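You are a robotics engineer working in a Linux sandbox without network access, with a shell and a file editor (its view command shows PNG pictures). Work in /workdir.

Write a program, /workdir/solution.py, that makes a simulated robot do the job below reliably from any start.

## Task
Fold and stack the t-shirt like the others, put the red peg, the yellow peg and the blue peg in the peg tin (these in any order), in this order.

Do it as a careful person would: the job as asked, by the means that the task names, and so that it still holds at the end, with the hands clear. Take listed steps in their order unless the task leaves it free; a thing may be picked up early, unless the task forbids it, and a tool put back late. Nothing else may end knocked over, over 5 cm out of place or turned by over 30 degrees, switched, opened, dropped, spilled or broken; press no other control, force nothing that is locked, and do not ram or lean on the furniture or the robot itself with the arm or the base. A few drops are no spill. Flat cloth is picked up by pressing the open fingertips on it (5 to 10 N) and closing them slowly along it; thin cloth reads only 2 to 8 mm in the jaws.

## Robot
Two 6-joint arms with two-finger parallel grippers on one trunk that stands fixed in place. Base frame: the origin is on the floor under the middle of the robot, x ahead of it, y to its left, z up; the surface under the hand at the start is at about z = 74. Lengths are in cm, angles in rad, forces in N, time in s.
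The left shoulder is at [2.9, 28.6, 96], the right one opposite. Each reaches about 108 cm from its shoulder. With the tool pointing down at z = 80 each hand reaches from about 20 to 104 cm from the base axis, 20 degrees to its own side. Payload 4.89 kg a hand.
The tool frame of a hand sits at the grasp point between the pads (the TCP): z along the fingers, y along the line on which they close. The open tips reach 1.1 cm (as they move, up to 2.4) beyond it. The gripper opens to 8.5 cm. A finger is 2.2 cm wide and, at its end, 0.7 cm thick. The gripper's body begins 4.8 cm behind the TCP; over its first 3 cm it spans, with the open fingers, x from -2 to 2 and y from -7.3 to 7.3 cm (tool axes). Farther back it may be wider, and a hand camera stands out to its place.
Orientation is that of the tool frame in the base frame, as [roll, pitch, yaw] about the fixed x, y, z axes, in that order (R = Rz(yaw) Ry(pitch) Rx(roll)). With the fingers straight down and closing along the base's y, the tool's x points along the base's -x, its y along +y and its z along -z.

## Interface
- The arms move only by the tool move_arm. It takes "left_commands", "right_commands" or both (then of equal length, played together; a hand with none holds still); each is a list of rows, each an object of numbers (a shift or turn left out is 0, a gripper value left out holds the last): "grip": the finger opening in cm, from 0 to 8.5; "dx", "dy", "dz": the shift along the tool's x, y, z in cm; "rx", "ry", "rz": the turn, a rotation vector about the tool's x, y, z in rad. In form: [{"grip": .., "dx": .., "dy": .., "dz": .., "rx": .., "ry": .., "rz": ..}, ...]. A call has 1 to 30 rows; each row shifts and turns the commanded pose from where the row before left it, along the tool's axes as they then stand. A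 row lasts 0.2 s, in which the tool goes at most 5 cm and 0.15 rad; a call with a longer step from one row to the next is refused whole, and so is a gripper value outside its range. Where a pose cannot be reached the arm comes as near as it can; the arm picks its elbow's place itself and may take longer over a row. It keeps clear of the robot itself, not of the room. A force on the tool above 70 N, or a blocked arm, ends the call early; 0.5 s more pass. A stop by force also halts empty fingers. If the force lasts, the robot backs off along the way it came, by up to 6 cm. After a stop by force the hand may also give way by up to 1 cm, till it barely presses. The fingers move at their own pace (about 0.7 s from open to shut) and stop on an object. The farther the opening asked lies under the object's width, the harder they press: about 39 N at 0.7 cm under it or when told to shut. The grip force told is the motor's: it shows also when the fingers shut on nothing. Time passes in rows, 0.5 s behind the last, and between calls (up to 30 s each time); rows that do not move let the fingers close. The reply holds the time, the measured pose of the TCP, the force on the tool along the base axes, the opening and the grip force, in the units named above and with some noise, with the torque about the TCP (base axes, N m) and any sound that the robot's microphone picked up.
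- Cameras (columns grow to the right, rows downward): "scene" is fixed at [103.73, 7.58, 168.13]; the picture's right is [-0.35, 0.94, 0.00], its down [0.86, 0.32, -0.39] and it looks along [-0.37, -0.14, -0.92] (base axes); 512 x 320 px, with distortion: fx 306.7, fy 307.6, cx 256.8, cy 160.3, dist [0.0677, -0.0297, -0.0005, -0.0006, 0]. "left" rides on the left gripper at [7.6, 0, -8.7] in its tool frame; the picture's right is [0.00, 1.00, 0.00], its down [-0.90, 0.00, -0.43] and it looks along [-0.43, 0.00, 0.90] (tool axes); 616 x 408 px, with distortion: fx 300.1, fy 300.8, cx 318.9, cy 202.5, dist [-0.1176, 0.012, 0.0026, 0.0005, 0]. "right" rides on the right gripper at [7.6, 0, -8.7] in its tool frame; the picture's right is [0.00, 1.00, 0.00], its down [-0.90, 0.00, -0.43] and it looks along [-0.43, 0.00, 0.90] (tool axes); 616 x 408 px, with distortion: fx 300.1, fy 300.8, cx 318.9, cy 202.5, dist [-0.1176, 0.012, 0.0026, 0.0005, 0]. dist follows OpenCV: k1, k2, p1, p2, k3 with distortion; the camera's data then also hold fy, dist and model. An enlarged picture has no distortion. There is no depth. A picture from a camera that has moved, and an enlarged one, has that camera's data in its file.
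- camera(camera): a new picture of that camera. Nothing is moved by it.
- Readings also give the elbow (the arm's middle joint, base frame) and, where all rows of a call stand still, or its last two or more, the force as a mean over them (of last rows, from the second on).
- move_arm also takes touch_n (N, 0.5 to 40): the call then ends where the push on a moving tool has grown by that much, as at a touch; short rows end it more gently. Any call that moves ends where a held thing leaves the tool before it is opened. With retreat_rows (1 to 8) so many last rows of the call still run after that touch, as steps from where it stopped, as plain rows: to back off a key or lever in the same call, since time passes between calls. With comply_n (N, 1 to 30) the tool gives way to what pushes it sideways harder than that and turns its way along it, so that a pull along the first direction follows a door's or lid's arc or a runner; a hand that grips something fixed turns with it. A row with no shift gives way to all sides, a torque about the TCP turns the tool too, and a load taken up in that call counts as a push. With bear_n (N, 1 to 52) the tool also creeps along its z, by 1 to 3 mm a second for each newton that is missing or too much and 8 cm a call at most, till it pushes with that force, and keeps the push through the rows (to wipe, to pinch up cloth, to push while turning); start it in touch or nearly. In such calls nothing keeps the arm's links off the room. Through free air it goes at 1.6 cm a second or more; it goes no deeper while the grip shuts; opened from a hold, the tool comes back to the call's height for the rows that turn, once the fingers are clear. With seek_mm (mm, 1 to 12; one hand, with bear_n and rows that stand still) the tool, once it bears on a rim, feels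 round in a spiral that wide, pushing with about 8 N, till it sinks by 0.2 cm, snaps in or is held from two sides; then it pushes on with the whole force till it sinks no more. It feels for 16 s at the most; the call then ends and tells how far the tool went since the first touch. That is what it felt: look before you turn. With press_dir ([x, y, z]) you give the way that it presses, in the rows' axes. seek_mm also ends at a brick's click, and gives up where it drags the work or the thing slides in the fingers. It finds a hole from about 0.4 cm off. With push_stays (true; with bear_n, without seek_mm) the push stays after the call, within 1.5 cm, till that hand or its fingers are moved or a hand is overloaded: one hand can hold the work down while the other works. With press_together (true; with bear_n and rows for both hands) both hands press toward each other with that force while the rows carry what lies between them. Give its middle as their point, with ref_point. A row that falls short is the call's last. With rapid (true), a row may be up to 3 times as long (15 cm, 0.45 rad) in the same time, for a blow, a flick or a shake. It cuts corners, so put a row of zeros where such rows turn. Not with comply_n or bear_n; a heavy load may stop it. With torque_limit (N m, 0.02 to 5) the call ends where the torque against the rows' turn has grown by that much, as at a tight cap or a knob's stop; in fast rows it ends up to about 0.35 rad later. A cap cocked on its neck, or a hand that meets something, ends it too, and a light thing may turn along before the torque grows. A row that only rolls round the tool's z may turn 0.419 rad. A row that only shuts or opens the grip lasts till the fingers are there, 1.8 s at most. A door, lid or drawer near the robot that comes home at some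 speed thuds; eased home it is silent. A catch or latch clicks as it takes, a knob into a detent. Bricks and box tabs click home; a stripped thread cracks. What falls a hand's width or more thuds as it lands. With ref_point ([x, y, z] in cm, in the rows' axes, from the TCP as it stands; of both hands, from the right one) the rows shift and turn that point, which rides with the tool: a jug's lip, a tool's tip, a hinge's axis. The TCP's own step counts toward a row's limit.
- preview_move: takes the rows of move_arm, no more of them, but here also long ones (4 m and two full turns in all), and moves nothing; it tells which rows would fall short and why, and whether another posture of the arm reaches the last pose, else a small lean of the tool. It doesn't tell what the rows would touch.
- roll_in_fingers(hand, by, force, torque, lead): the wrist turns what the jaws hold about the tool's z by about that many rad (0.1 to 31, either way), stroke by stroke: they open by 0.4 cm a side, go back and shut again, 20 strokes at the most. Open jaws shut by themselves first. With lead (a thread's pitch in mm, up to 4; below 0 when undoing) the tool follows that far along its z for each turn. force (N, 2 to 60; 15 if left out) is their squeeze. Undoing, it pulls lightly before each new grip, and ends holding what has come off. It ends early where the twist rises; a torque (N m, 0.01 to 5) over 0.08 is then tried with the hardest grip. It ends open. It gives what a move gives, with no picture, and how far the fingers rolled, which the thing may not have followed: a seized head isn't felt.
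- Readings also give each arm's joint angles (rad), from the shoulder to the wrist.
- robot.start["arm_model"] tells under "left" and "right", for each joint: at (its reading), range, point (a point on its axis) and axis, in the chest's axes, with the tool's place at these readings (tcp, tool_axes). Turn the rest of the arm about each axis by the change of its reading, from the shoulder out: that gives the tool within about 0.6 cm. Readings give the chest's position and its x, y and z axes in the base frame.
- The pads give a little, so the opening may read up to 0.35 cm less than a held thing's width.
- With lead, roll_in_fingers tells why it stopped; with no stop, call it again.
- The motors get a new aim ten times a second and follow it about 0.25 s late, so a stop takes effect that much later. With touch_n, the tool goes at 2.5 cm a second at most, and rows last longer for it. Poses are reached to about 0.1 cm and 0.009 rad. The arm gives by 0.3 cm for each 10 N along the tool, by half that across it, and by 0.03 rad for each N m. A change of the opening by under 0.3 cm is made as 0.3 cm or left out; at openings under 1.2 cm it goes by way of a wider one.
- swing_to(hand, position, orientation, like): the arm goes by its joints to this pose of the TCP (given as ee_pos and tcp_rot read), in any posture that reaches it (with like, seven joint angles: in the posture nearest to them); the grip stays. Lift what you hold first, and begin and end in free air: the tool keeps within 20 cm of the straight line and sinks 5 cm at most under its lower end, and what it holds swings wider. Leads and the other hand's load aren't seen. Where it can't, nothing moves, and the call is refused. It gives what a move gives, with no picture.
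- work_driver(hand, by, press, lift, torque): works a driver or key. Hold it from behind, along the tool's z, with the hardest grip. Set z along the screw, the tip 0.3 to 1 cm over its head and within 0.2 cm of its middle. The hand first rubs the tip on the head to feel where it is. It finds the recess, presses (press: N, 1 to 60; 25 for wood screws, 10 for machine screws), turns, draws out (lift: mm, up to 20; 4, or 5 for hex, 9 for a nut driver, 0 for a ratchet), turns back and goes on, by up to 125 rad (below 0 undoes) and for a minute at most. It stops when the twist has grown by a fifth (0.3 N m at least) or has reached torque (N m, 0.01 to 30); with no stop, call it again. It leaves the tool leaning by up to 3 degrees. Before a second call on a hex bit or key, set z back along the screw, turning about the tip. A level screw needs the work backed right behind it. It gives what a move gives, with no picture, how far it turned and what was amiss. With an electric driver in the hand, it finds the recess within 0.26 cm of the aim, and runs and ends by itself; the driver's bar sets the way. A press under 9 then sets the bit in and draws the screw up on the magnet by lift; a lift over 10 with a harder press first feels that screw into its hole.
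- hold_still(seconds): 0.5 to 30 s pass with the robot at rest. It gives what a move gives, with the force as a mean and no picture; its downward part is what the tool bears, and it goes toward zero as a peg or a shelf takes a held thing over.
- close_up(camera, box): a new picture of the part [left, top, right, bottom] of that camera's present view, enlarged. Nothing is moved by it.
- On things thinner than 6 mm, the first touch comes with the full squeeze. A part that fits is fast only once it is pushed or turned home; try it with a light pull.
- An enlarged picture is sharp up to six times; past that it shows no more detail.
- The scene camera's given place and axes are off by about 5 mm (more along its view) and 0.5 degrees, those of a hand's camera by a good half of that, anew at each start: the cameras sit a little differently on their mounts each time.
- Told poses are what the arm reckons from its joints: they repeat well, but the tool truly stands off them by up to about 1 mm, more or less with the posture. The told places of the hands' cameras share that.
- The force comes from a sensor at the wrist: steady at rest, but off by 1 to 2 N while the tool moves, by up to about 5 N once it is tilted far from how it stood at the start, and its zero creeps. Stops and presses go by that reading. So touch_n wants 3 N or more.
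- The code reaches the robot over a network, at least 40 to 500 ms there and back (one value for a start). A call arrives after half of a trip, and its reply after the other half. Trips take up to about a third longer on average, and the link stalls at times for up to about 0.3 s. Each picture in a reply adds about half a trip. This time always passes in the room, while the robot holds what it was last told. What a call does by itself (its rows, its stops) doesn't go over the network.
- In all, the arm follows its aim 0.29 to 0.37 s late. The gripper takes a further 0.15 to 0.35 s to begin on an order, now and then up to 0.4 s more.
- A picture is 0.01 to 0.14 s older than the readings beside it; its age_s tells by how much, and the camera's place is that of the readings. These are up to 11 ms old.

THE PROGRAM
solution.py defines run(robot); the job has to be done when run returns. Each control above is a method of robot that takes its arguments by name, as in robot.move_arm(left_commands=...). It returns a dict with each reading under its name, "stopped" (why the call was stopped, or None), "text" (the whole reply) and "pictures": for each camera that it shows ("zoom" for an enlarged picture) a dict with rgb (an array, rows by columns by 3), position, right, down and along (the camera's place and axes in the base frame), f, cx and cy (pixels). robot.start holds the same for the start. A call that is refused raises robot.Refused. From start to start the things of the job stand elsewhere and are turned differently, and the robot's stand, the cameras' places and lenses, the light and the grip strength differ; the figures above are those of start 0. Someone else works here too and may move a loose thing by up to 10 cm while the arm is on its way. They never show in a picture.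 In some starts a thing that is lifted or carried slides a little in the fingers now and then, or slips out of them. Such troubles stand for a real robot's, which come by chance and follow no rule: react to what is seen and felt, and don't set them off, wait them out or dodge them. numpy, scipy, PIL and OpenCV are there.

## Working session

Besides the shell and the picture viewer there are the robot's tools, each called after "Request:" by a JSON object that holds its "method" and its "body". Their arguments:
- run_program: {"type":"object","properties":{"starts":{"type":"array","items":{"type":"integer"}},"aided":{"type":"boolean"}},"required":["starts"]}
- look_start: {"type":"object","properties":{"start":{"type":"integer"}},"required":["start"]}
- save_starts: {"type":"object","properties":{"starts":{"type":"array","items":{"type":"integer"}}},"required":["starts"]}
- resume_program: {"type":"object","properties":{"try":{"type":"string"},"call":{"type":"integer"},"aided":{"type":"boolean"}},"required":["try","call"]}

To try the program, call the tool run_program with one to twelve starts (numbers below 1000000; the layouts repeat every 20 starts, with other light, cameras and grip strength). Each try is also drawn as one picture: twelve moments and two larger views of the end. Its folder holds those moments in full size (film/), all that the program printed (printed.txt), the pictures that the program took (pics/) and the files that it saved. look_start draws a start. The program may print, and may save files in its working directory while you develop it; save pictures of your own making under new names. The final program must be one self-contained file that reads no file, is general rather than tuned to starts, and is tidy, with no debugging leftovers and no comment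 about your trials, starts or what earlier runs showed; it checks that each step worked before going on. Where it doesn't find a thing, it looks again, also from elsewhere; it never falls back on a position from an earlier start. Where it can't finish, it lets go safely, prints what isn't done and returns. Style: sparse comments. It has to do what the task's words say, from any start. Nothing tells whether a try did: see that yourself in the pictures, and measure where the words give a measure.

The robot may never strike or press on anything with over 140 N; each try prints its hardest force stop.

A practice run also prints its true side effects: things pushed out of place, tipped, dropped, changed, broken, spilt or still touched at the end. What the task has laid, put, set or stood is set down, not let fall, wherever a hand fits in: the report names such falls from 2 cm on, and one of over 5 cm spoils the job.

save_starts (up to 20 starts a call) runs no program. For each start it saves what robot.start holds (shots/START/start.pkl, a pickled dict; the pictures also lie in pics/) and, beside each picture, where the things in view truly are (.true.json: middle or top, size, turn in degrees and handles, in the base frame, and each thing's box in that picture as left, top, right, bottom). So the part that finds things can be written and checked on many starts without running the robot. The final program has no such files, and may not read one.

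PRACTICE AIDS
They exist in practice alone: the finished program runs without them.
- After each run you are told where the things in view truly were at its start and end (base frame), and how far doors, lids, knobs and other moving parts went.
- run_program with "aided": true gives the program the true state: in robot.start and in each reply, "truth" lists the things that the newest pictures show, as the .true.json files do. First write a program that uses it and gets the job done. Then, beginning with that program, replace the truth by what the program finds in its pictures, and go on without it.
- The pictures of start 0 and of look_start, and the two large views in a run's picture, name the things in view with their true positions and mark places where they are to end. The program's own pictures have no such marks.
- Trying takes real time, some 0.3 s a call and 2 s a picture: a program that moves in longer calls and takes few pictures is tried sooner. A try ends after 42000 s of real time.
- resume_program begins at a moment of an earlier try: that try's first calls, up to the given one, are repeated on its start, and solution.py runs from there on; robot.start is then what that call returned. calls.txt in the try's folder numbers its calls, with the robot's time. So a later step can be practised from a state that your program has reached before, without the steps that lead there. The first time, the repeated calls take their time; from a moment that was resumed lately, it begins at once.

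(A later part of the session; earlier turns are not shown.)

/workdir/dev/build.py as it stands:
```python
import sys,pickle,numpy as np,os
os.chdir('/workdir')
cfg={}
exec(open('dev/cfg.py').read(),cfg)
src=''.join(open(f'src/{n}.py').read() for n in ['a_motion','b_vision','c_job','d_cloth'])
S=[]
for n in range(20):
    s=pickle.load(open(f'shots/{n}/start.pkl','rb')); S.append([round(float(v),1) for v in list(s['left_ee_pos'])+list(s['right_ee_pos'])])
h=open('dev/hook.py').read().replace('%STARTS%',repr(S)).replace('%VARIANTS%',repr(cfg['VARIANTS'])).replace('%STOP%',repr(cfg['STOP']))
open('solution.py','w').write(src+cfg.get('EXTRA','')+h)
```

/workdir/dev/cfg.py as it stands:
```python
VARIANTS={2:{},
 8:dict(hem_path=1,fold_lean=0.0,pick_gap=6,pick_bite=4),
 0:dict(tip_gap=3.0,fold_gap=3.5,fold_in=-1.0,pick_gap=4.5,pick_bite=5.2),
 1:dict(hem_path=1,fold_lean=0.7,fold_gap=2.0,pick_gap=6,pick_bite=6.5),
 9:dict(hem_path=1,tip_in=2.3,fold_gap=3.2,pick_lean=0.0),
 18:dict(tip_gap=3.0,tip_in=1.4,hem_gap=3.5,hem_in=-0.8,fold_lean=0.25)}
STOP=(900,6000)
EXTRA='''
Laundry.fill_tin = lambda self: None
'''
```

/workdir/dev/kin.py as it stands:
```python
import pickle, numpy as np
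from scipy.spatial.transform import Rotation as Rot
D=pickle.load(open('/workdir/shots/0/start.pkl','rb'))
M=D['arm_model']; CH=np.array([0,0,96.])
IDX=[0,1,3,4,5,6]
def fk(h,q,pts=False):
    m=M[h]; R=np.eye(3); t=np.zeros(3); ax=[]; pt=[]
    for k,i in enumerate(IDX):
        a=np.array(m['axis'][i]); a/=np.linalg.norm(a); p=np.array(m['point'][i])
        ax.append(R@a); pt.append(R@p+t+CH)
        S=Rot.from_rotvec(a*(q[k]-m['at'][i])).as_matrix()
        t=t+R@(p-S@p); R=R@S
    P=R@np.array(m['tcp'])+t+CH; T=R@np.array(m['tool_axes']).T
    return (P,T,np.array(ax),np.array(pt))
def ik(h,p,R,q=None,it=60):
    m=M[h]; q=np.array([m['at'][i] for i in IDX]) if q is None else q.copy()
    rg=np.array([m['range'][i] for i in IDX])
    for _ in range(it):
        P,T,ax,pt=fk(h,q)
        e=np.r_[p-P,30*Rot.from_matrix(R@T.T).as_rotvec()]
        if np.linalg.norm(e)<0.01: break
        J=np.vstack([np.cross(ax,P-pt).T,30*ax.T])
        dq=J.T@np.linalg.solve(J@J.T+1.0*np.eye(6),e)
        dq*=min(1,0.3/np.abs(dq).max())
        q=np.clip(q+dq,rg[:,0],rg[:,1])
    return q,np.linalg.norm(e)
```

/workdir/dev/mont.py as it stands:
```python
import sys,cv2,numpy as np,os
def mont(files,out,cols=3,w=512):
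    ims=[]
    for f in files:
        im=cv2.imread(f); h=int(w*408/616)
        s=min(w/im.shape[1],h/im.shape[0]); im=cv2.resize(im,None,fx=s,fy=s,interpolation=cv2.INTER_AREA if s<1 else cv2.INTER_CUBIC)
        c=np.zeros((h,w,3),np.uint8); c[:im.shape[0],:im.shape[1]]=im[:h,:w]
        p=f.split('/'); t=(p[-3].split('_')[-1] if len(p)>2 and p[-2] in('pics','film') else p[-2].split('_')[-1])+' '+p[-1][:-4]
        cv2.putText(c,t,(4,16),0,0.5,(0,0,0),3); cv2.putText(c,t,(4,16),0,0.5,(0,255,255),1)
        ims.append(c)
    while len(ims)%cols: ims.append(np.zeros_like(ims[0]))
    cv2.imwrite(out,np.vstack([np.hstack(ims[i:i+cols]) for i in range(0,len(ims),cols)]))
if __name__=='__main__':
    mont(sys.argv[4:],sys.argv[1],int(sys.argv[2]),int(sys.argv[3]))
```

Request:
{"method": "run_program", "body": {"starts": [2,8,0,1,9,18], "aided": true}}

```text
start 2: the program ran to its end; ended at 278 s after 142 calls; force stops 0; side effects: none; picture: runs/008_start2/film.png
truly, at the start (base frame, cm): green t-shirt middle [78.3, -19.5, 77.0], its own corners (two of the hem, then the upper outer ends) [[74.7, -18.7, 74.1], [75.0, -12.8, 74.2], [73.6, -16.8, 76.3], [81.7, -19.1, 74.1]], the middle of its top edge [81.0, -12.8, 74.3], 21% lying open; red peg middle [71.5, 31.1, 74.8], turned 85.0 degrees; tin top [94.5, 14.5, 74.4], turned -126.0 degrees; yellow peg middle [67.8, 41.4, 74.8], turned 78.0 degrees; blue peg middle [77.5, 17.3, 74.8], turned 61.0 degrees
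truly, at the end (base frame, cm): green t-shirt middle [83.1, -38.4, 80.2], its own corners (two of the hem, then the upper outer ends) [[87.4, -25.1, 75.6], [91.7, -41.7, 79.1], [86.9, -38.8, 81.0], [84.9, -32.1, 79.7]], the middle of its top edge [90.4, -34.6, 80.5], 26% lying open; red peg middle [77.1, 33.0, 74.8], turned -180.0 degrees; tin top [97.3, 14.2, 74.4], turned -125.0 degrees; yellow peg middle [67.8, 41.4, 74.8], turned 78.0 degrees; blue peg middle [92.0, 30.0, 74.8], turned -1.0 degrees

start 8: the program ran to its end; ended at 267 s after 140 calls; force stops 0; side effects: none; picture: runs/008_start8/film.png
truly, at the start (base frame, cm): green t-shirt middle [82.3, -10.5, 77.0], its own corners (two of the hem, then the upper outer ends) [[78.9, -9.1, 74.1], [80.2, -3.4, 74.2], [78.1, -7.0, 76.3], [85.7, -10.7, 74.1]], the middle of its top edge [86.1, -4.3, 74.3], 21% lying open; red peg middle [69.8, 29.8, 74.8], turned 1.0 degrees; tin top [92.7, 31.8, 74.4], turned -70.0 degrees; yellow peg middle [63.0, 17.6, 74.8], turned 104.0 degrees; blue peg middle [75.6, 20.2, 74.8], turned -18.0 degrees
truly, at the end (base frame, cm): green t-shirt middle [75.3, -39.2, 79.9], its own corners (two of the hem, then the upper outer ends) [[77.8, -29.3, 78.3], [85.5, -36.4, 78.9], [79.3, -37.3, 80.6], [75.8, -38.2, 79.8]], the middle of its top edge [83.4, -33.8, 80.7], 24% lying open; red peg middle [69.0, 35.0, 74.8], turned -1.0 degrees; tin top [92.7, 31.8, 74.4], turned -70.0 degrees; yellow peg middle [54.7, 35.0, 74.8], turned -179.0 degrees; blue peg middle [78.9, 43.1, 74.8], turned -1.0 degrees

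start 0: the program ran to its end; ended at 365 s after 188 calls; force stops 0; side effects: wl tee is still touched; picture: runs/008_start0/film.png
truly, at the start (base frame, cm): green t-shirt middle [72.2, -33.0, 77.0], its own corners (two of the hem, then the upper outer ends) [[68.6, -32.3, 74.1], [68.8, -26.4, 74.2], [67.4, -30.3, 76.3], [75.6, -32.5, 74.1]], the middle of its top edge [74.8, -26.2, 74.3], 21% lying open; red peg middle [75.1, -6.9, 74.8], turned 78.0 degrees; tin top [94.8, -2.8, 74.4], turned -119.0 degrees; yellow peg middle [73.4, 22.4, 74.8], turned 138.0 degrees; blue peg middle [76.9, 2.7, 74.8], turned -19.0 degrees
truly, at the end (base frame, cm): green t-shirt middle [40.3, 0.7, 108.0], its own corners (two of the hem, then the upper outer ends) [[39.9, 15.6, 117.8], [39.0, -12.1, 113.6], [42.5, -15.8, 97.3], [43.5, 16.4, 98.7]], the middle of its top edge [41.6, 2.7, 91.6], 15% lying open; red peg middle [87.2, -24.7, 74.8], turned 0.0 degrees; tin top [94.8, -2.8, 74.4], turned -119.0 degrees; yellow peg middle [64.2, 30.3, 74.8], turned 180.0 degrees; blue peg middle [91.1, -33.5, 74.8], turned 0.0 degrees
stopped by dev limit

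start 1: the program ran to its end; ended at 312 s after 163 calls; force stops 0; side effects: none; picture: runs/008_start1/film.png
truly, at the start (base frame, cm): green t-shirt middle [82.7, -13.8, 77.0], its own corners (two of the hem, then the upper outer ends) [[79.1, -13.0, 74.1], [79.5, -7.1, 74.2], [78.0, -11.0, 76.3], [86.1, -13.5, 74.1]], the middle of its top edge [85.4, -7.2, 74.3], 21% lying open; red peg middle [86.4, 4.2, 74.8], turned 170.0 degrees; tin top [94.6, 19.6, 74.4], turned -79.0 degrees; yellow peg middle [57.9, 8.3, 74.8], turned 70.0 degrees; blue peg middle [83.1, 37.1, 74.8], turned -158.0 degrees; peg tin middle [94.6, 19.6, 76.2], turned -79.0 degrees
truly, at the end (base frame, cm): green t-shirt middle [61.5, 1.2, 74.7], its own corners (two of the hem, then the upper outer ends) [[82.2, 8.7, 78.2], [81.7, -8.8, 77.0], [48.7, 0.2, 74.9], [49.6, 16.8, 74.1]], the middle of its top edge [42.2, 0.0, 74.2], 66% lying open; red peg middle [69.5, 32.6, 74.8], turned -180.0 degrees; tin top [94.6, 19.6, 74.4], turned -79.0 degrees; yellow peg middle [55.2, 32.5, 74.8], turned 179.0 degrees; blue peg middle [83.1, 37.1, 74.8], turned -158.0 degrees
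Not done: the t-shirt keeps slipping

start 9: the program ran to its end; ended at 301 s after 151 calls; force stops 0; side effects: none; picture: runs/008_start9/film.png
truly, at the start (base frame, cm): green t-shirt middle [83.2, -22.7, 77.0], its own corners (two of the hem, then the upper outer ends) [[79.5, -22.2, 74.1], [79.3, -16.3, 74.2], [78.2, -20.3, 76.3], [86.5, -22.0, 74.1]], the middle of its top edge [85.3, -15.8, 74.3], 21% lying open; red peg middle [59.0, 21.0, 74.8], turned 47.0 degrees; tin top [95.8, 9.2, 74.4], turned -90.0 degrees; yellow peg middle [55.0, -15.4, 74.8], turned 140.0 degrees; blue peg middle [70.3, 1.5, 74.8], turned -87.0 degrees
truly, at the end (base frame, cm): green t-shirt middle [75.6, -66.4, 80.0], its own corners (two of the hem, then the upper outer ends) [[82.0, -58.3, 78.3], [84.2, -75.6, 77.3], [89.3, -67.9, 78.2], [78.6, -63.4, 79.9]], the middle of its top edge [81.7, -66.7, 78.4], 27% lying open; red peg middle [87.4, 24.3, 74.8], turned 0.0 degrees; tin top [95.8, 9.2, 74.4], turned -90.0 degrees; yellow peg middle [54.9, -32.7, 74.8], turned 180.0 degrees; blue peg middle [70.0, 30.4, 74.8], turned 0.0 degrees

start 18: the program ran to its end; ended at 311 s after 151 calls; force stops 0; side effects: none; picture: runs/008_start18/film.png
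truly, at the start (base frame, cm): green t-shirt middle [80.7, -23.1, 77.0], its own corners (two of the hem, then the upper outer ends) [[77.6, -21.2, 74.1], [79.7, -15.8, 74.2], [77.1, -19.0, 76.3], [84.1, -23.8, 74.1]], the middle of its top edge [85.4, -17.6, 74.3], 20% lying open; red peg middle [65.5, 0.6, 74.8], turned -10.0 degrees; tin top [97.0, 9.5, 74.4], turned -120.0 degrees; yellow peg middle [70.0, 10.8, 74.8], turned 180.0 degrees; blue peg middle [80.1, 33.0, 74.8], turned 167.0 degrees
truly, at the end (base frame, cm): green t-shirt middle [92.7, -50.9, 79.9], its own corners (two of the hem, then the upper outer ends) [[105.1, -48.8, 78.3], [95.5, -62.1, 78.7], [92.1, -54.0, 79.3], [107.5, -51.1, 77.3]], the middle of its top edge [100.1, -52.7, 78.3], 29% lying open; red peg middle [65.4, 32.5, 74.8], turned 0.0 degrees; tin top [99.2, 24.6, 74.4], turned -120.0 degrees; yellow peg middle [91.4, 38.4, 74.8], turned -180.0 degrees; blue peg middle [80.1, 33.0, 74.8], turned 167.0 degrees
```

```bash
cd /workdir
cat > dev/maps.py <<'E'
import sys,glob,cv2,numpy as np
out,cols=sys.argv[1],int(sys.argv[2]); rows=[]; ims=[]
for a in sys.argv[3:]:
    d,_,sel=a.partition(':'); fs=sorted(glob.glob(f'/workdir/runs/{d}/map*.png'))
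    if sel: lo,hi=sel.split('-'); fs=fs[int(lo)-1:int(hi)]
    for f in fs:
        im=cv2.imread(f); 
        if im.shape[0]>300: im=im[:,im.shape[1]//2:][50:290,80:320]
        else: im=cv2.resize(im[30:-30,30:-30],(240,240))
        im=np.ascontiguousarray(im); cv2.putText(im,d.split('start')[1]+':'+f[-6:-4],(2,12),0,.45,(0,0,255),1); ims.append(im)
while len(ims)%cols: ims.append(np.zeros_like(ims[0]))
cv2.imwrite(out,np.vstack([np.hstack(ims[i:i+cols]) for i in range(0,len(ims),cols)]))
E
python3 dev/maps.py v/a.png 7 008_start2 008_start8 008_start9;  python3 dev/maps.py v/b.png 7 008_start18 008_start1 008_start0
```

```text
(no output)
```

View /workdir/v/a.png

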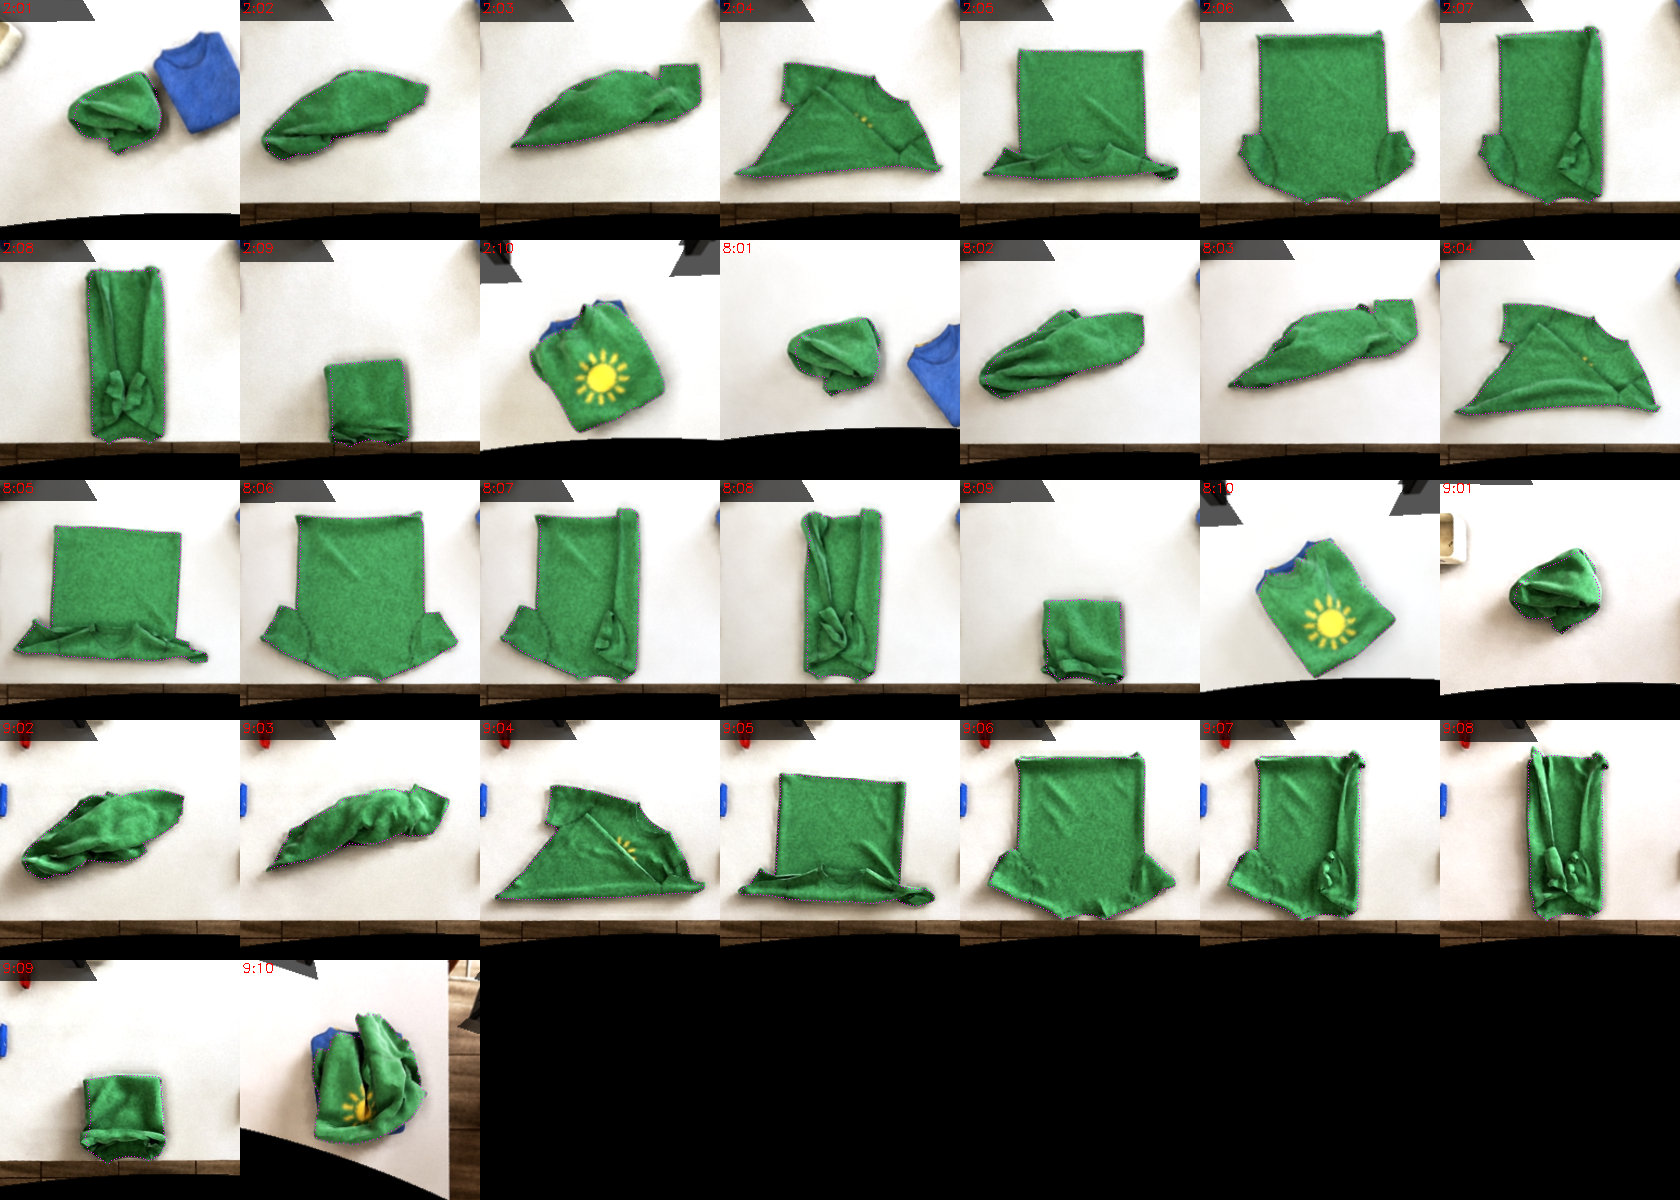

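View /workdir/v/b.png

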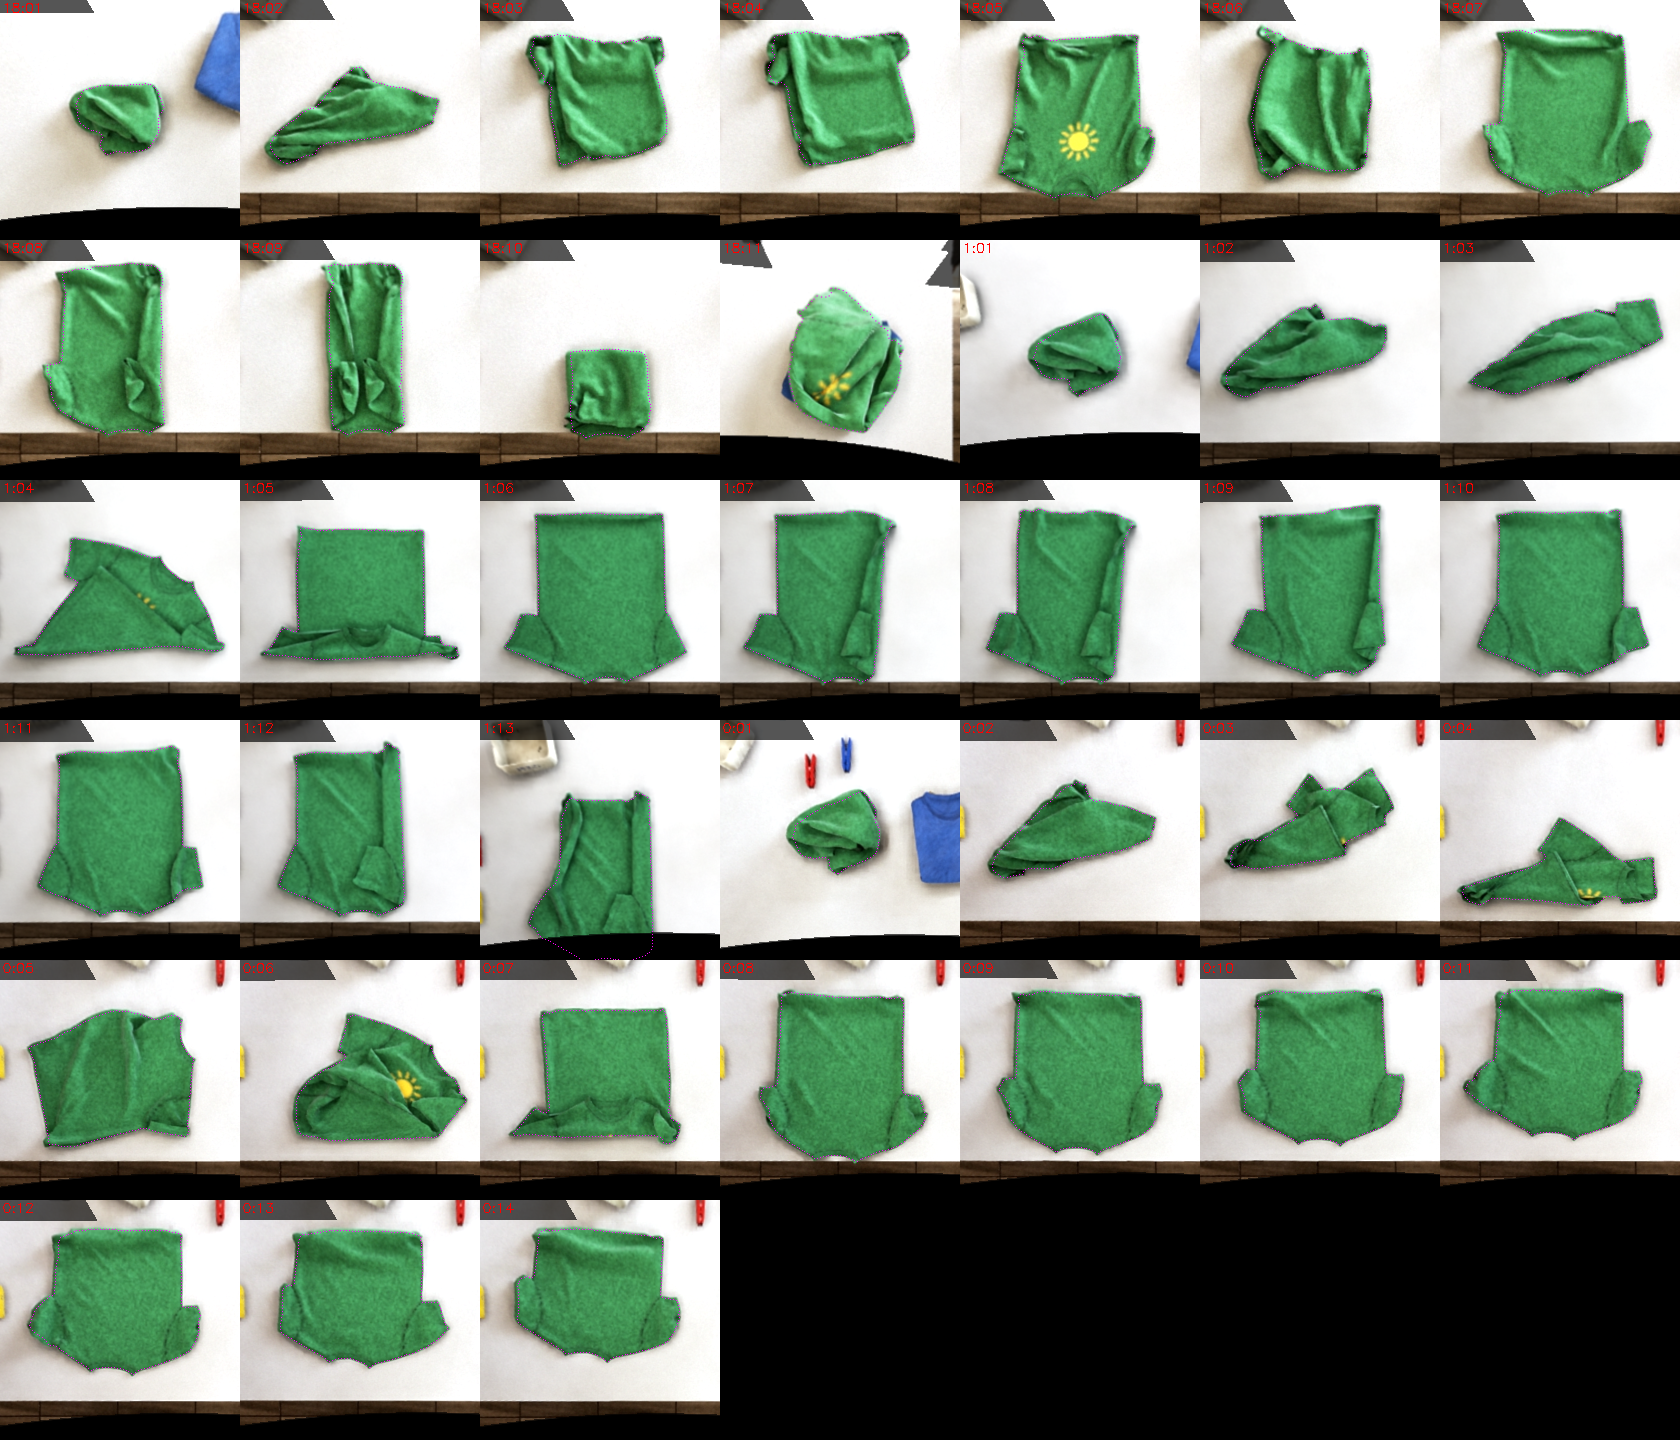

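```bash
cd /workdir; for s in 2 8 9 18; do echo == $s; sed -n '/^strip/,$p' runs/008_start$s/log.txt | cut -c1-215 | sed 's/ truth.*//' | grep -v "look\|tin score"; done; for s in 2 8 9 18; do ls runs/008_start$s/pics/*scene.png | tail -3; done > /tmp/f.txt; python3 dev/mont.py v/a.png 3 512 $(cat /tmp/f.txt)
```

```text
== 2
strip Box(61.1,-0.9 -179deg 44.0x18.8 top 74.0)
pinch {left:[80.6 7.2 74.6|-1.55|0.00 -0.10] right:[81.1 -8.0 74.6|1.60|-0.00 0.10]}
  #122 t=237.3 r=41 move 7 {left:[80.6 7.2 74.6|-1.55|0.00 -0.10] right:[81.1 -8.0 74.6|1.60|-0.00 0.10]} l(e=0.4 g=2.96 F=[0 0 0]) r(e=0.3 g=2.96 F=[0 0 0])
  #123 t=240.7 r=107 move 7 {left:[79.1 7.1 74.6|-1.55|0.00 -0.10] right:[79.6 -8.1 74.6|1.60|-0.00 0.10]} l(e=0.4 g=0.44 F=[0 1 7]) r(e=0.4 g=0.44 F=[ 0 -1  6])
  #124 t=240.7 r=10 peek
  #125 t=245.9 r=150 move 20 {left:[42.1 6.5 76.3|-1.55|0.50 -0.09] right:[42.2 -8.7 76.3|1.60|0.50 0.11]} l(e=0.3 g=0.40 F=[ 0 -1  1]) r(e=0.4 g=0.40 F=[ 0  0 -2])
  #126 t=245.9 r=8 peek
  #127 t=248.5 r=54 move 4 {left:[40.2 6.8 88.8|-1.55|0.50 -0.09] right:[40.3 -9.2 88.8|1.60|0.50 0.11]} l(e=0.3 g=2.40 F=[0 0 1]) r(e=0.4 g=2.40 F=[ 0  0 -2])
  #128 t=250.7 r=13 move 6 {left:[55.5 16.8 125.0|0.00|0.00 0.00] right:[55.5 -15.2 125.0|0.00|0.00 0.00]} l(e=0.4 g=8.53 F=[0 0 0]) r(e=0.5 g=8.53 F=[0 0 0])
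cloth 380 0.00 [49.4 -1.5] map09
bundle Box(49.2,-1.5 -178deg 21.3x19.2 top 74.0)
  #131 t=253.7 r=7 move 5 {left:[48.0 45.0 112.0|0.00|0.00 0.00] right:[85.3 -38.9 106.0|0.04|0.00 0.00]} l(e=0.2 g=8.53 F=[1 0 1]) r(e=0.1 g=8.53 F=[0 1 0])
pinpoint the pile Box(85.2,-38.9 27deg 21.4x17.7 top 77.2)
pinch {right:[58.4 -1.2 74.3|1.61|-0.00 0.00]}
  #133 t=256.4 r=23 move 7 {left:[48.0 45.0 112.0|0.00|0.00 0.00] right:[58.4 -1.2 74.3|1.61|-0.00 0.00]} l(e=0.2 g=5.04 F=[0 0 0]) r(e=0.1 g=5.04 F=[-1  0  2])
  #134 t=259.3 r=93 move 7 {right:[55.9 -1.3 74.3|1.61|-0.00 0.00]} r(e=0.2 g=0.64 F=[ 0 -2 12])
  #135 t=259.3 r=10 peek
  #136 t=265.7 r=156 move 26 {right:[98.3 -32.4 100.8|2.03|0.27 0.03]} r(e=0.3 g=0.60 F=[ 0  1 -1])
  #137 t=265.7 r=5 peek
  #138 t=270.1 r=127 move 12 {right:[77.0 -43.0 80.4|2.03|0.45 0.22]} r(e=0.4 g=0.60 F=[ 0  0 -1])
  #139 t=272.4 r=47 move 4 {right:[75.3 -43.9 92.9|2.03|0.45 0.22]} r(e=0.4 g=4.00 F=[-1  0 -2])
  #140 t=274.8 r=7 move 8 {left:[48.0 45.0 112.0|0.00|0.00 0.00] right:[85.2 -38.9 106.0|0.04|0.00 0.00]} l(e=0.2 g=8.53 F=[0 0 0]) r(e=0.4 g=8.53 F=[-1  0 -1])
stacked [-11.2  -9.1] [10.3 11.6] Box(84.0,-38.6 34deg 21.5x20.1 top 74.0) map10
  #142 t=277.8 r=8 move 4 {left:[48.0 45.0 112.0|0.00|0.00 0.00] right:[48.0 -56.0 112.0|0.00|0.00 0.00]} l(e=0.2 g=8.53 F=[0 0 1]) r(e=0.2 g=8.53 F=[0 0 0])
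== 8
strip Box(61.7,1.4 -179deg 43.0x19.2 top 74.0)
pinch {left:[80.4 9.4 74.6|-1.56|0.00 -0.10] right:[81.1 -6.2 74.6|1.59|-0.00 0.10]}
  #120 t=229.1 r=17 move 7 {left:[80.4 9.4 74.6|-1.56|0.00 -0.10] right:[81.1 -6.2 74.6|1.59|-0.00 0.10]} l(e=0.4 g=3.05 F=[0 0 0]) r(e=0.4 g=3.00 F=[0 0 0])
  #121 t=232.0 r=81 move 7 {left:[78.9 9.4 74.6|-1.56|0.00 -0.10] right:[79.6 -6.2 74.6|1.59|-0.00 0.10]} l(e=0.4 g=0.35 F=[-1  1  8]) r(e=0.3 g=0.41 F=[0 0 8])
  #122 t=232.0 r=6 peek
  #123 t=237.9 r=165 move 20 {left:[44.8 9.2 76.3|-1.56|0.00 -0.10] right:[44.4 -6.9 76.3|1.59|-0.00 0.10]} l(e=0.1 g=0.35 F=[1 0 0]) r(e=0.3 g=0.41 F=[0 0 0])
  #124 t=237.9 r=7 peek
  #125 t=240.3 r=62 move 4 {left:[44.8 9.6 89.3|-1.56|0.00 -0.10] right:[44.4 -7.3 89.3|1.59|-0.00 0.10]} l(e=0.1 g=2.35 F=[0 1 0]) r(e=0.2 g=2.40 F=[ 0  0 -1])
  #126 t=242.1 r=19 move 5 {left:[56.0 18.2 125.0|0.00|0.00 0.00] right:[56.0 -13.8 125.0|0.00|0.00 0.00]} l(e=0.3 g=8.53 F=[0 1 0]) r(e=0.4 g=8.53 F=[0 1 0])
cloth 371 0.00 [50.5  1. ] map09
bundle Box(50.2,0.9 178deg 21.1x19.3 top 74.0)
  #129 t=244.7 r=6 move 5 {left:[48.0 45.0 112.0|0.00|0.00 0.00] right:[77.4 -38.2 106.0|0.05|0.00 0.00]} l(e=0.3 g=8.53 F=[ 0  0 -1]) r(e=0.1 g=8.53 F=[ 0  0 -1])
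pinpoint the pile Box(77.5,-38.3 36deg 21.7x17.7 top 77.3)
pinch {right:[59.7 0.7 74.1|1.54|0.00 0.00]}
  #131 t=247.2 r=17 move 7 {left:[48.0 45.0 112.0|0.00|0.00 0.00] right:[59.7 0.7 74.1|1.54|0.00 0.00]} l(e=0.3 g=5.99 F=[1 0 0]) r(e=0.1 g=6.05 F=[0 0 5])
  #132 t=250.4 r=98 move 7 {right:[56.7 0.7 74.1|1.54|0.00 0.00]} r(e=0.4 g=0.57 F=[ 3  1 14])
  #133 t=250.4 r=7 peek
  #134 t=256.2 r=156 move 24 {right:[89.3 -29.7 100.7|2.20|0.00 0.00]} r(e=0.5 g=0.49 F=[ 0  0 -1])
  #135 t=256.2 r=7 peek
  #136 t=259.8 r=106 move 12 {right:[70.1 -43.6 80.5|2.20|0.40 0.29]} r(e=0.3 g=0.49 F=[1 0 0])
  #137 t=261.9 r=66 move 4 {right:[68.6 -44.7 93.0|2.20|0.40 0.29]} r(e=0.3 g=4.08 F=[ 0 -1 -1])
  #138 t=264.5 r=10 move 9 {left:[48.0 45.0 112.0|0.00|0.00 0.00] right:[77.5 -38.3 106.0|0.05|0.00 0.00]} l(e=0.3 g=8.53 F=[0 0 0]) r(e=0.4 g=8.48 F=[0 0 0])
stacked [-12.2  -9.2] [9.4 9.5] Box(76.3,-39.0 36deg 21.7x18.7 top 74.0) map10
  #140 t=267.3 r=7 move 4 {left:[48.0 45.0 112.0|0.00|0.00 0.00] right:[48.0 -56.0 112.0|0.00|0.00 0.00]} l(e=0.3 g=8.53 F=[0 0 0]) r(e=0.2 g=8.48 F=[0 0 0])
== 9
strip Box(60.7,-1.3 178deg 42.6x19.7 top 74.0)
pinch {left:[80.1 6.1 74.6|-1.61|-0.00 -0.10] right:[79.2 -10.0 74.6|1.54|0.00 0.10]}
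  #131 t=259.7 r=24 move 7 {left:[80.1 6.1 74.6|-1.61|-0.00 -0.10] right:[79.2 -10.0 74.6|1.54|0.00 0.10]} l(e=0.2 g=3.00 F=[-1  0  4]) r(e=0.2 g=3.00 F=[0 0 1])
  #132 t=262.7 r=95 move 7 {left:[78.6 6.2 74.6|-1.61|-0.00 -0.10] right:[77.7 -9.9 74.6|1.54|0.00 0.10]} l(e=0.2 g=0.44 F=[-2  1  8]) r(e=0.2 g=0.32 F=[0 0 9])
  #133 t=262.7 r=9 peek
  #134 t=269.0 r=159 move 20 {left:[44.2 7.5 76.3|-1.61|0.50 -0.12] right:[43.9 -8.7 76.3|1.54|0.50 0.08]} l(e=0.1 g=0.40 F=[0 0 1]) r(e=0.2 g=0.28 F=[0 0 0])
  #135 t=269.0 r=7 peek
  #136 t=271.5 r=55 move 4 {left:[42.3 7.9 88.8|-1.61|0.50 -0.12] right:[42.0 -9.0 88.8|1.54|0.50 0.08]} l(e=0.1 g=2.40 F=[ 0 -1  0]) r(e=0.3 g=2.40 F=[-2 -1 -1])
  #137 t=273.6 r=9 move 6 {left:[55.0 16.0 125.0|0.00|-0.00 0.00] right:[55.0 -16.0 125.0|0.00|0.00 0.00]} l(e=0.1 g=8.52 F=[0 0 0]) r(e=0.2 g=8.48 F=[0 0 0])
cloth 384 0.00 [50.2 -1.3] map09
bundle Box(49.9,-0.9 -176deg 21.8x20.0 top 74.0)
  #140 t=276.9 r=10 move 7 {left:[48.0 45.0 112.0|0.00|0.00 0.00] right:[76.5 -65.7 106.0|-0.32|0.00 0.00]} l(e=0.2 g=8.52 F=[0 0 0]) r(e=0.2 g=8.48 F=[0 0 0])
pinpoint the pile Box(76.6,-65.8 4deg 21.2x17.5 top 77.3)
pinch {right:[59.3 -0.2 74.3|1.64|-0.00 0.00]}
  #142 t=280.1 r=20 move 9 {left:[48.0 45.0 112.0|0.00|0.00 0.00] right:[59.3 -0.2 74.3|1.64|-0.00 0.00]} l(e=0.1 g=5.00 F=[0 0 0]) r(e=0.1 g=5.00 F=[0 0 2])
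  #143 t=283.7 r=106 move 7 {right:[56.8 -0.4 74.3|1.64|-0.00 0.00]} r(e=0.3 g=0.60 F=[-2  0 11])
  #144 t=283.7 r=9 peek
  #145 t=291.0 r=193 move 30 {right:[91.5 -64.8 101.4|1.63|0.14 -0.04]} r(e=0.5 g=0.48 F=[ 0  0 -1])
  #146 t=291.0 r=6 peek
  #147 t=294.7 r=97 move 12 {right:[67.2 -66.4 80.5|1.63|0.00 0.00]} r(e=0.4 g=0.48 F=[1 0 0])
  #148 t=296.8 r=47 move 4 {right:[67.2 -66.4 93.5|1.63|0.00 0.00]} r(e=0.4 g=4.00 F=[0 0 0])
  #149 t=299.2 r=6 move 7 {left:[48.0 45.0 112.0|0.00|0.00 0.00] right:[76.6 -65.8 106.0|-0.32|0.00 0.00]} l(e=0.1 g=8.52 F=[0 0 0]) r(e=0.4 g=8.52 F=[0 0 0])
stacked [-11.8 -12. ] [12.  9.] Box(76.8,-67.5 1deg 23.8x20.8 top 74.0) map10
  #151 t=301.1 r=4 move 3 {left:[48.0 45.0 112.0|0.00|0.00 0.00] right:[48.0 -56.0 112.0|0.00|0.00 0.00]} l(e=0.1 g=8.52 F=[-1  0  0]) r(e=0.2 g=8.52 F=[ 0  0 -1])
== 18
strip Box(70.4,-1.6 -179deg 43.1x18.7 top 74.0)
pinch {left:[89.6 6.4 74.6|-1.55|0.00 -0.10] right:[89.3 -8.7 74.6|1.59|-0.00 0.10]}
  #131 t=269.5 r=40 move 7 {left:[89.6 6.4 74.6|-1.55|0.00 -0.10] right:[89.3 -8.7 74.6|1.59|-0.00 0.10]} l(e=0.3 g=3.00 F=[-1  0  1]) r(e=0.3 g=3.00 F=[0 0 0])
  #132 t=273.0 r=103 move 7 {left:[88.1 6.4 74.6|-1.55|0.00 -0.10] right:[87.8 -8.7 74.6|1.59|-0.00 0.10]} l(e=0.3 g=0.43 F=[-2  1  8]) r(e=0.4 g=0.35 F=[2 0 8])
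  #133 t=273.0 r=9 peek
  #134 t=278.3 r=136 move 20 {left:[52.7 5.3 76.3|-1.55|0.25 -0.09] right:[53.5 -9.7 76.3|1.59|0.25 0.11]} l(e=0.2 g=0.41 F=[0 0 1]) r(e=0.3 g=0.35 F=[1 0 0])
  #135 t=278.3 r=7 peek
  #136 t=280.9 r=51 move 4 {left:[51.7 5.6 89.2|-1.55|0.25 -0.09] right:[52.6 -10.1 89.2|1.59|0.25 0.11]} l(e=0.3 g=2.40 F=[-1  0  0]) r(e=0.4 g=2.35 F=[ 1  0 -2])
  #137 t=283.0 r=6 move 6 {left:[63.0 16.0 125.0|0.00|0.00 0.00] right:[63.0 -16.0 125.0|0.00|0.00 -0.00]} l(e=0.4 g=8.53 F=[0 0 0]) r(e=0.4 g=8.53 F=[0 0 0])
cloth 406 0.00 [59.5 -2.3] map10
bundle Box(59.1,-2.5 180deg 22.2x20.0 top 74.0)
  #140 t=286.9 r=10 move 6 {left:[48.0 45.0 112.0|0.00|0.00 0.00] right:[89.9 -50.9 105.8|-0.11|0.10 -0.01]} l(e=0.1 g=8.53 F=[ 0 -1  0]) r(e=0.2 g=8.53 F=[0 0 0])
pinpoint the pile Box(93.1,-51.2 -24deg 21.6x17.9 top 77.2)
pinch {right:[68.8 -2.5 74.3|1.57|0.00 0.00]}
  #142 t=289.9 r=18 move 8 {left:[48.0 45.0 112.0|0.00|0.00 0.00] right:[68.8 -2.5 74.3|1.57|0.00 0.00]} l(e=0.1 g=5.05 F=[ 0 -1  0]) r(e=0.3 g=5.08 F=[0 0 7])
  #143 t=292.9 r=85 move 7 {right:[66.2 -2.5 74.3|1.57|0.00 0.00]} r(e=0.5 g=0.57 F=[ 3  0 10])
  #144 t=292.9 r=8 peek
  #145 t=300.3 r=163 move 30 {right:[106.9 -57.5 101.8|1.14|0.64 -0.10]} r(e=0.6 g=0.51 F=[ 1  0 -2])
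  #146 t=300.3 r=7 peek
  #147 t=304.2 r=84 move 13 {right:[84.4 -47.3 80.4|1.14|0.46 -0.21]} r(e=0.5 g=0.51 F=[ 1 -1 -1])
  #148 t=306.6 r=36 move 4 {right:[82.6 -46.5 92.9|1.14|0.46 -0.21]} r(e=0.5 g=4.05 F=[ 1 -1 -1])
  #149 t=308.8 r=5 move 6 {left:[48.0 45.0 112.0|0.00|0.00 0.00] right:[90.0 -50.9 105.8|-0.11|0.10 -0.01]} l(e=0.1 g=8.53 F=[0 0 0]) r(e=0.5 g=8.48 F=[ 0  0 -1])
stacked [-11.9 -11.6] [11.9 10.6] Box(92.3,-51.0 48deg 23.9x21.8 top 74.0) map11
  #151 t=311.1 r=6 move 4 {left:[48.0 45.0 112.0|0.00|0.00 0.00] right:[48.0 -56.0 112.0|0.00|0.00 0.00]} l(e=0.1 g=8.53 F=[0 0 0]) r(e=0.3 g=8.53 F=[0 0 0])
```

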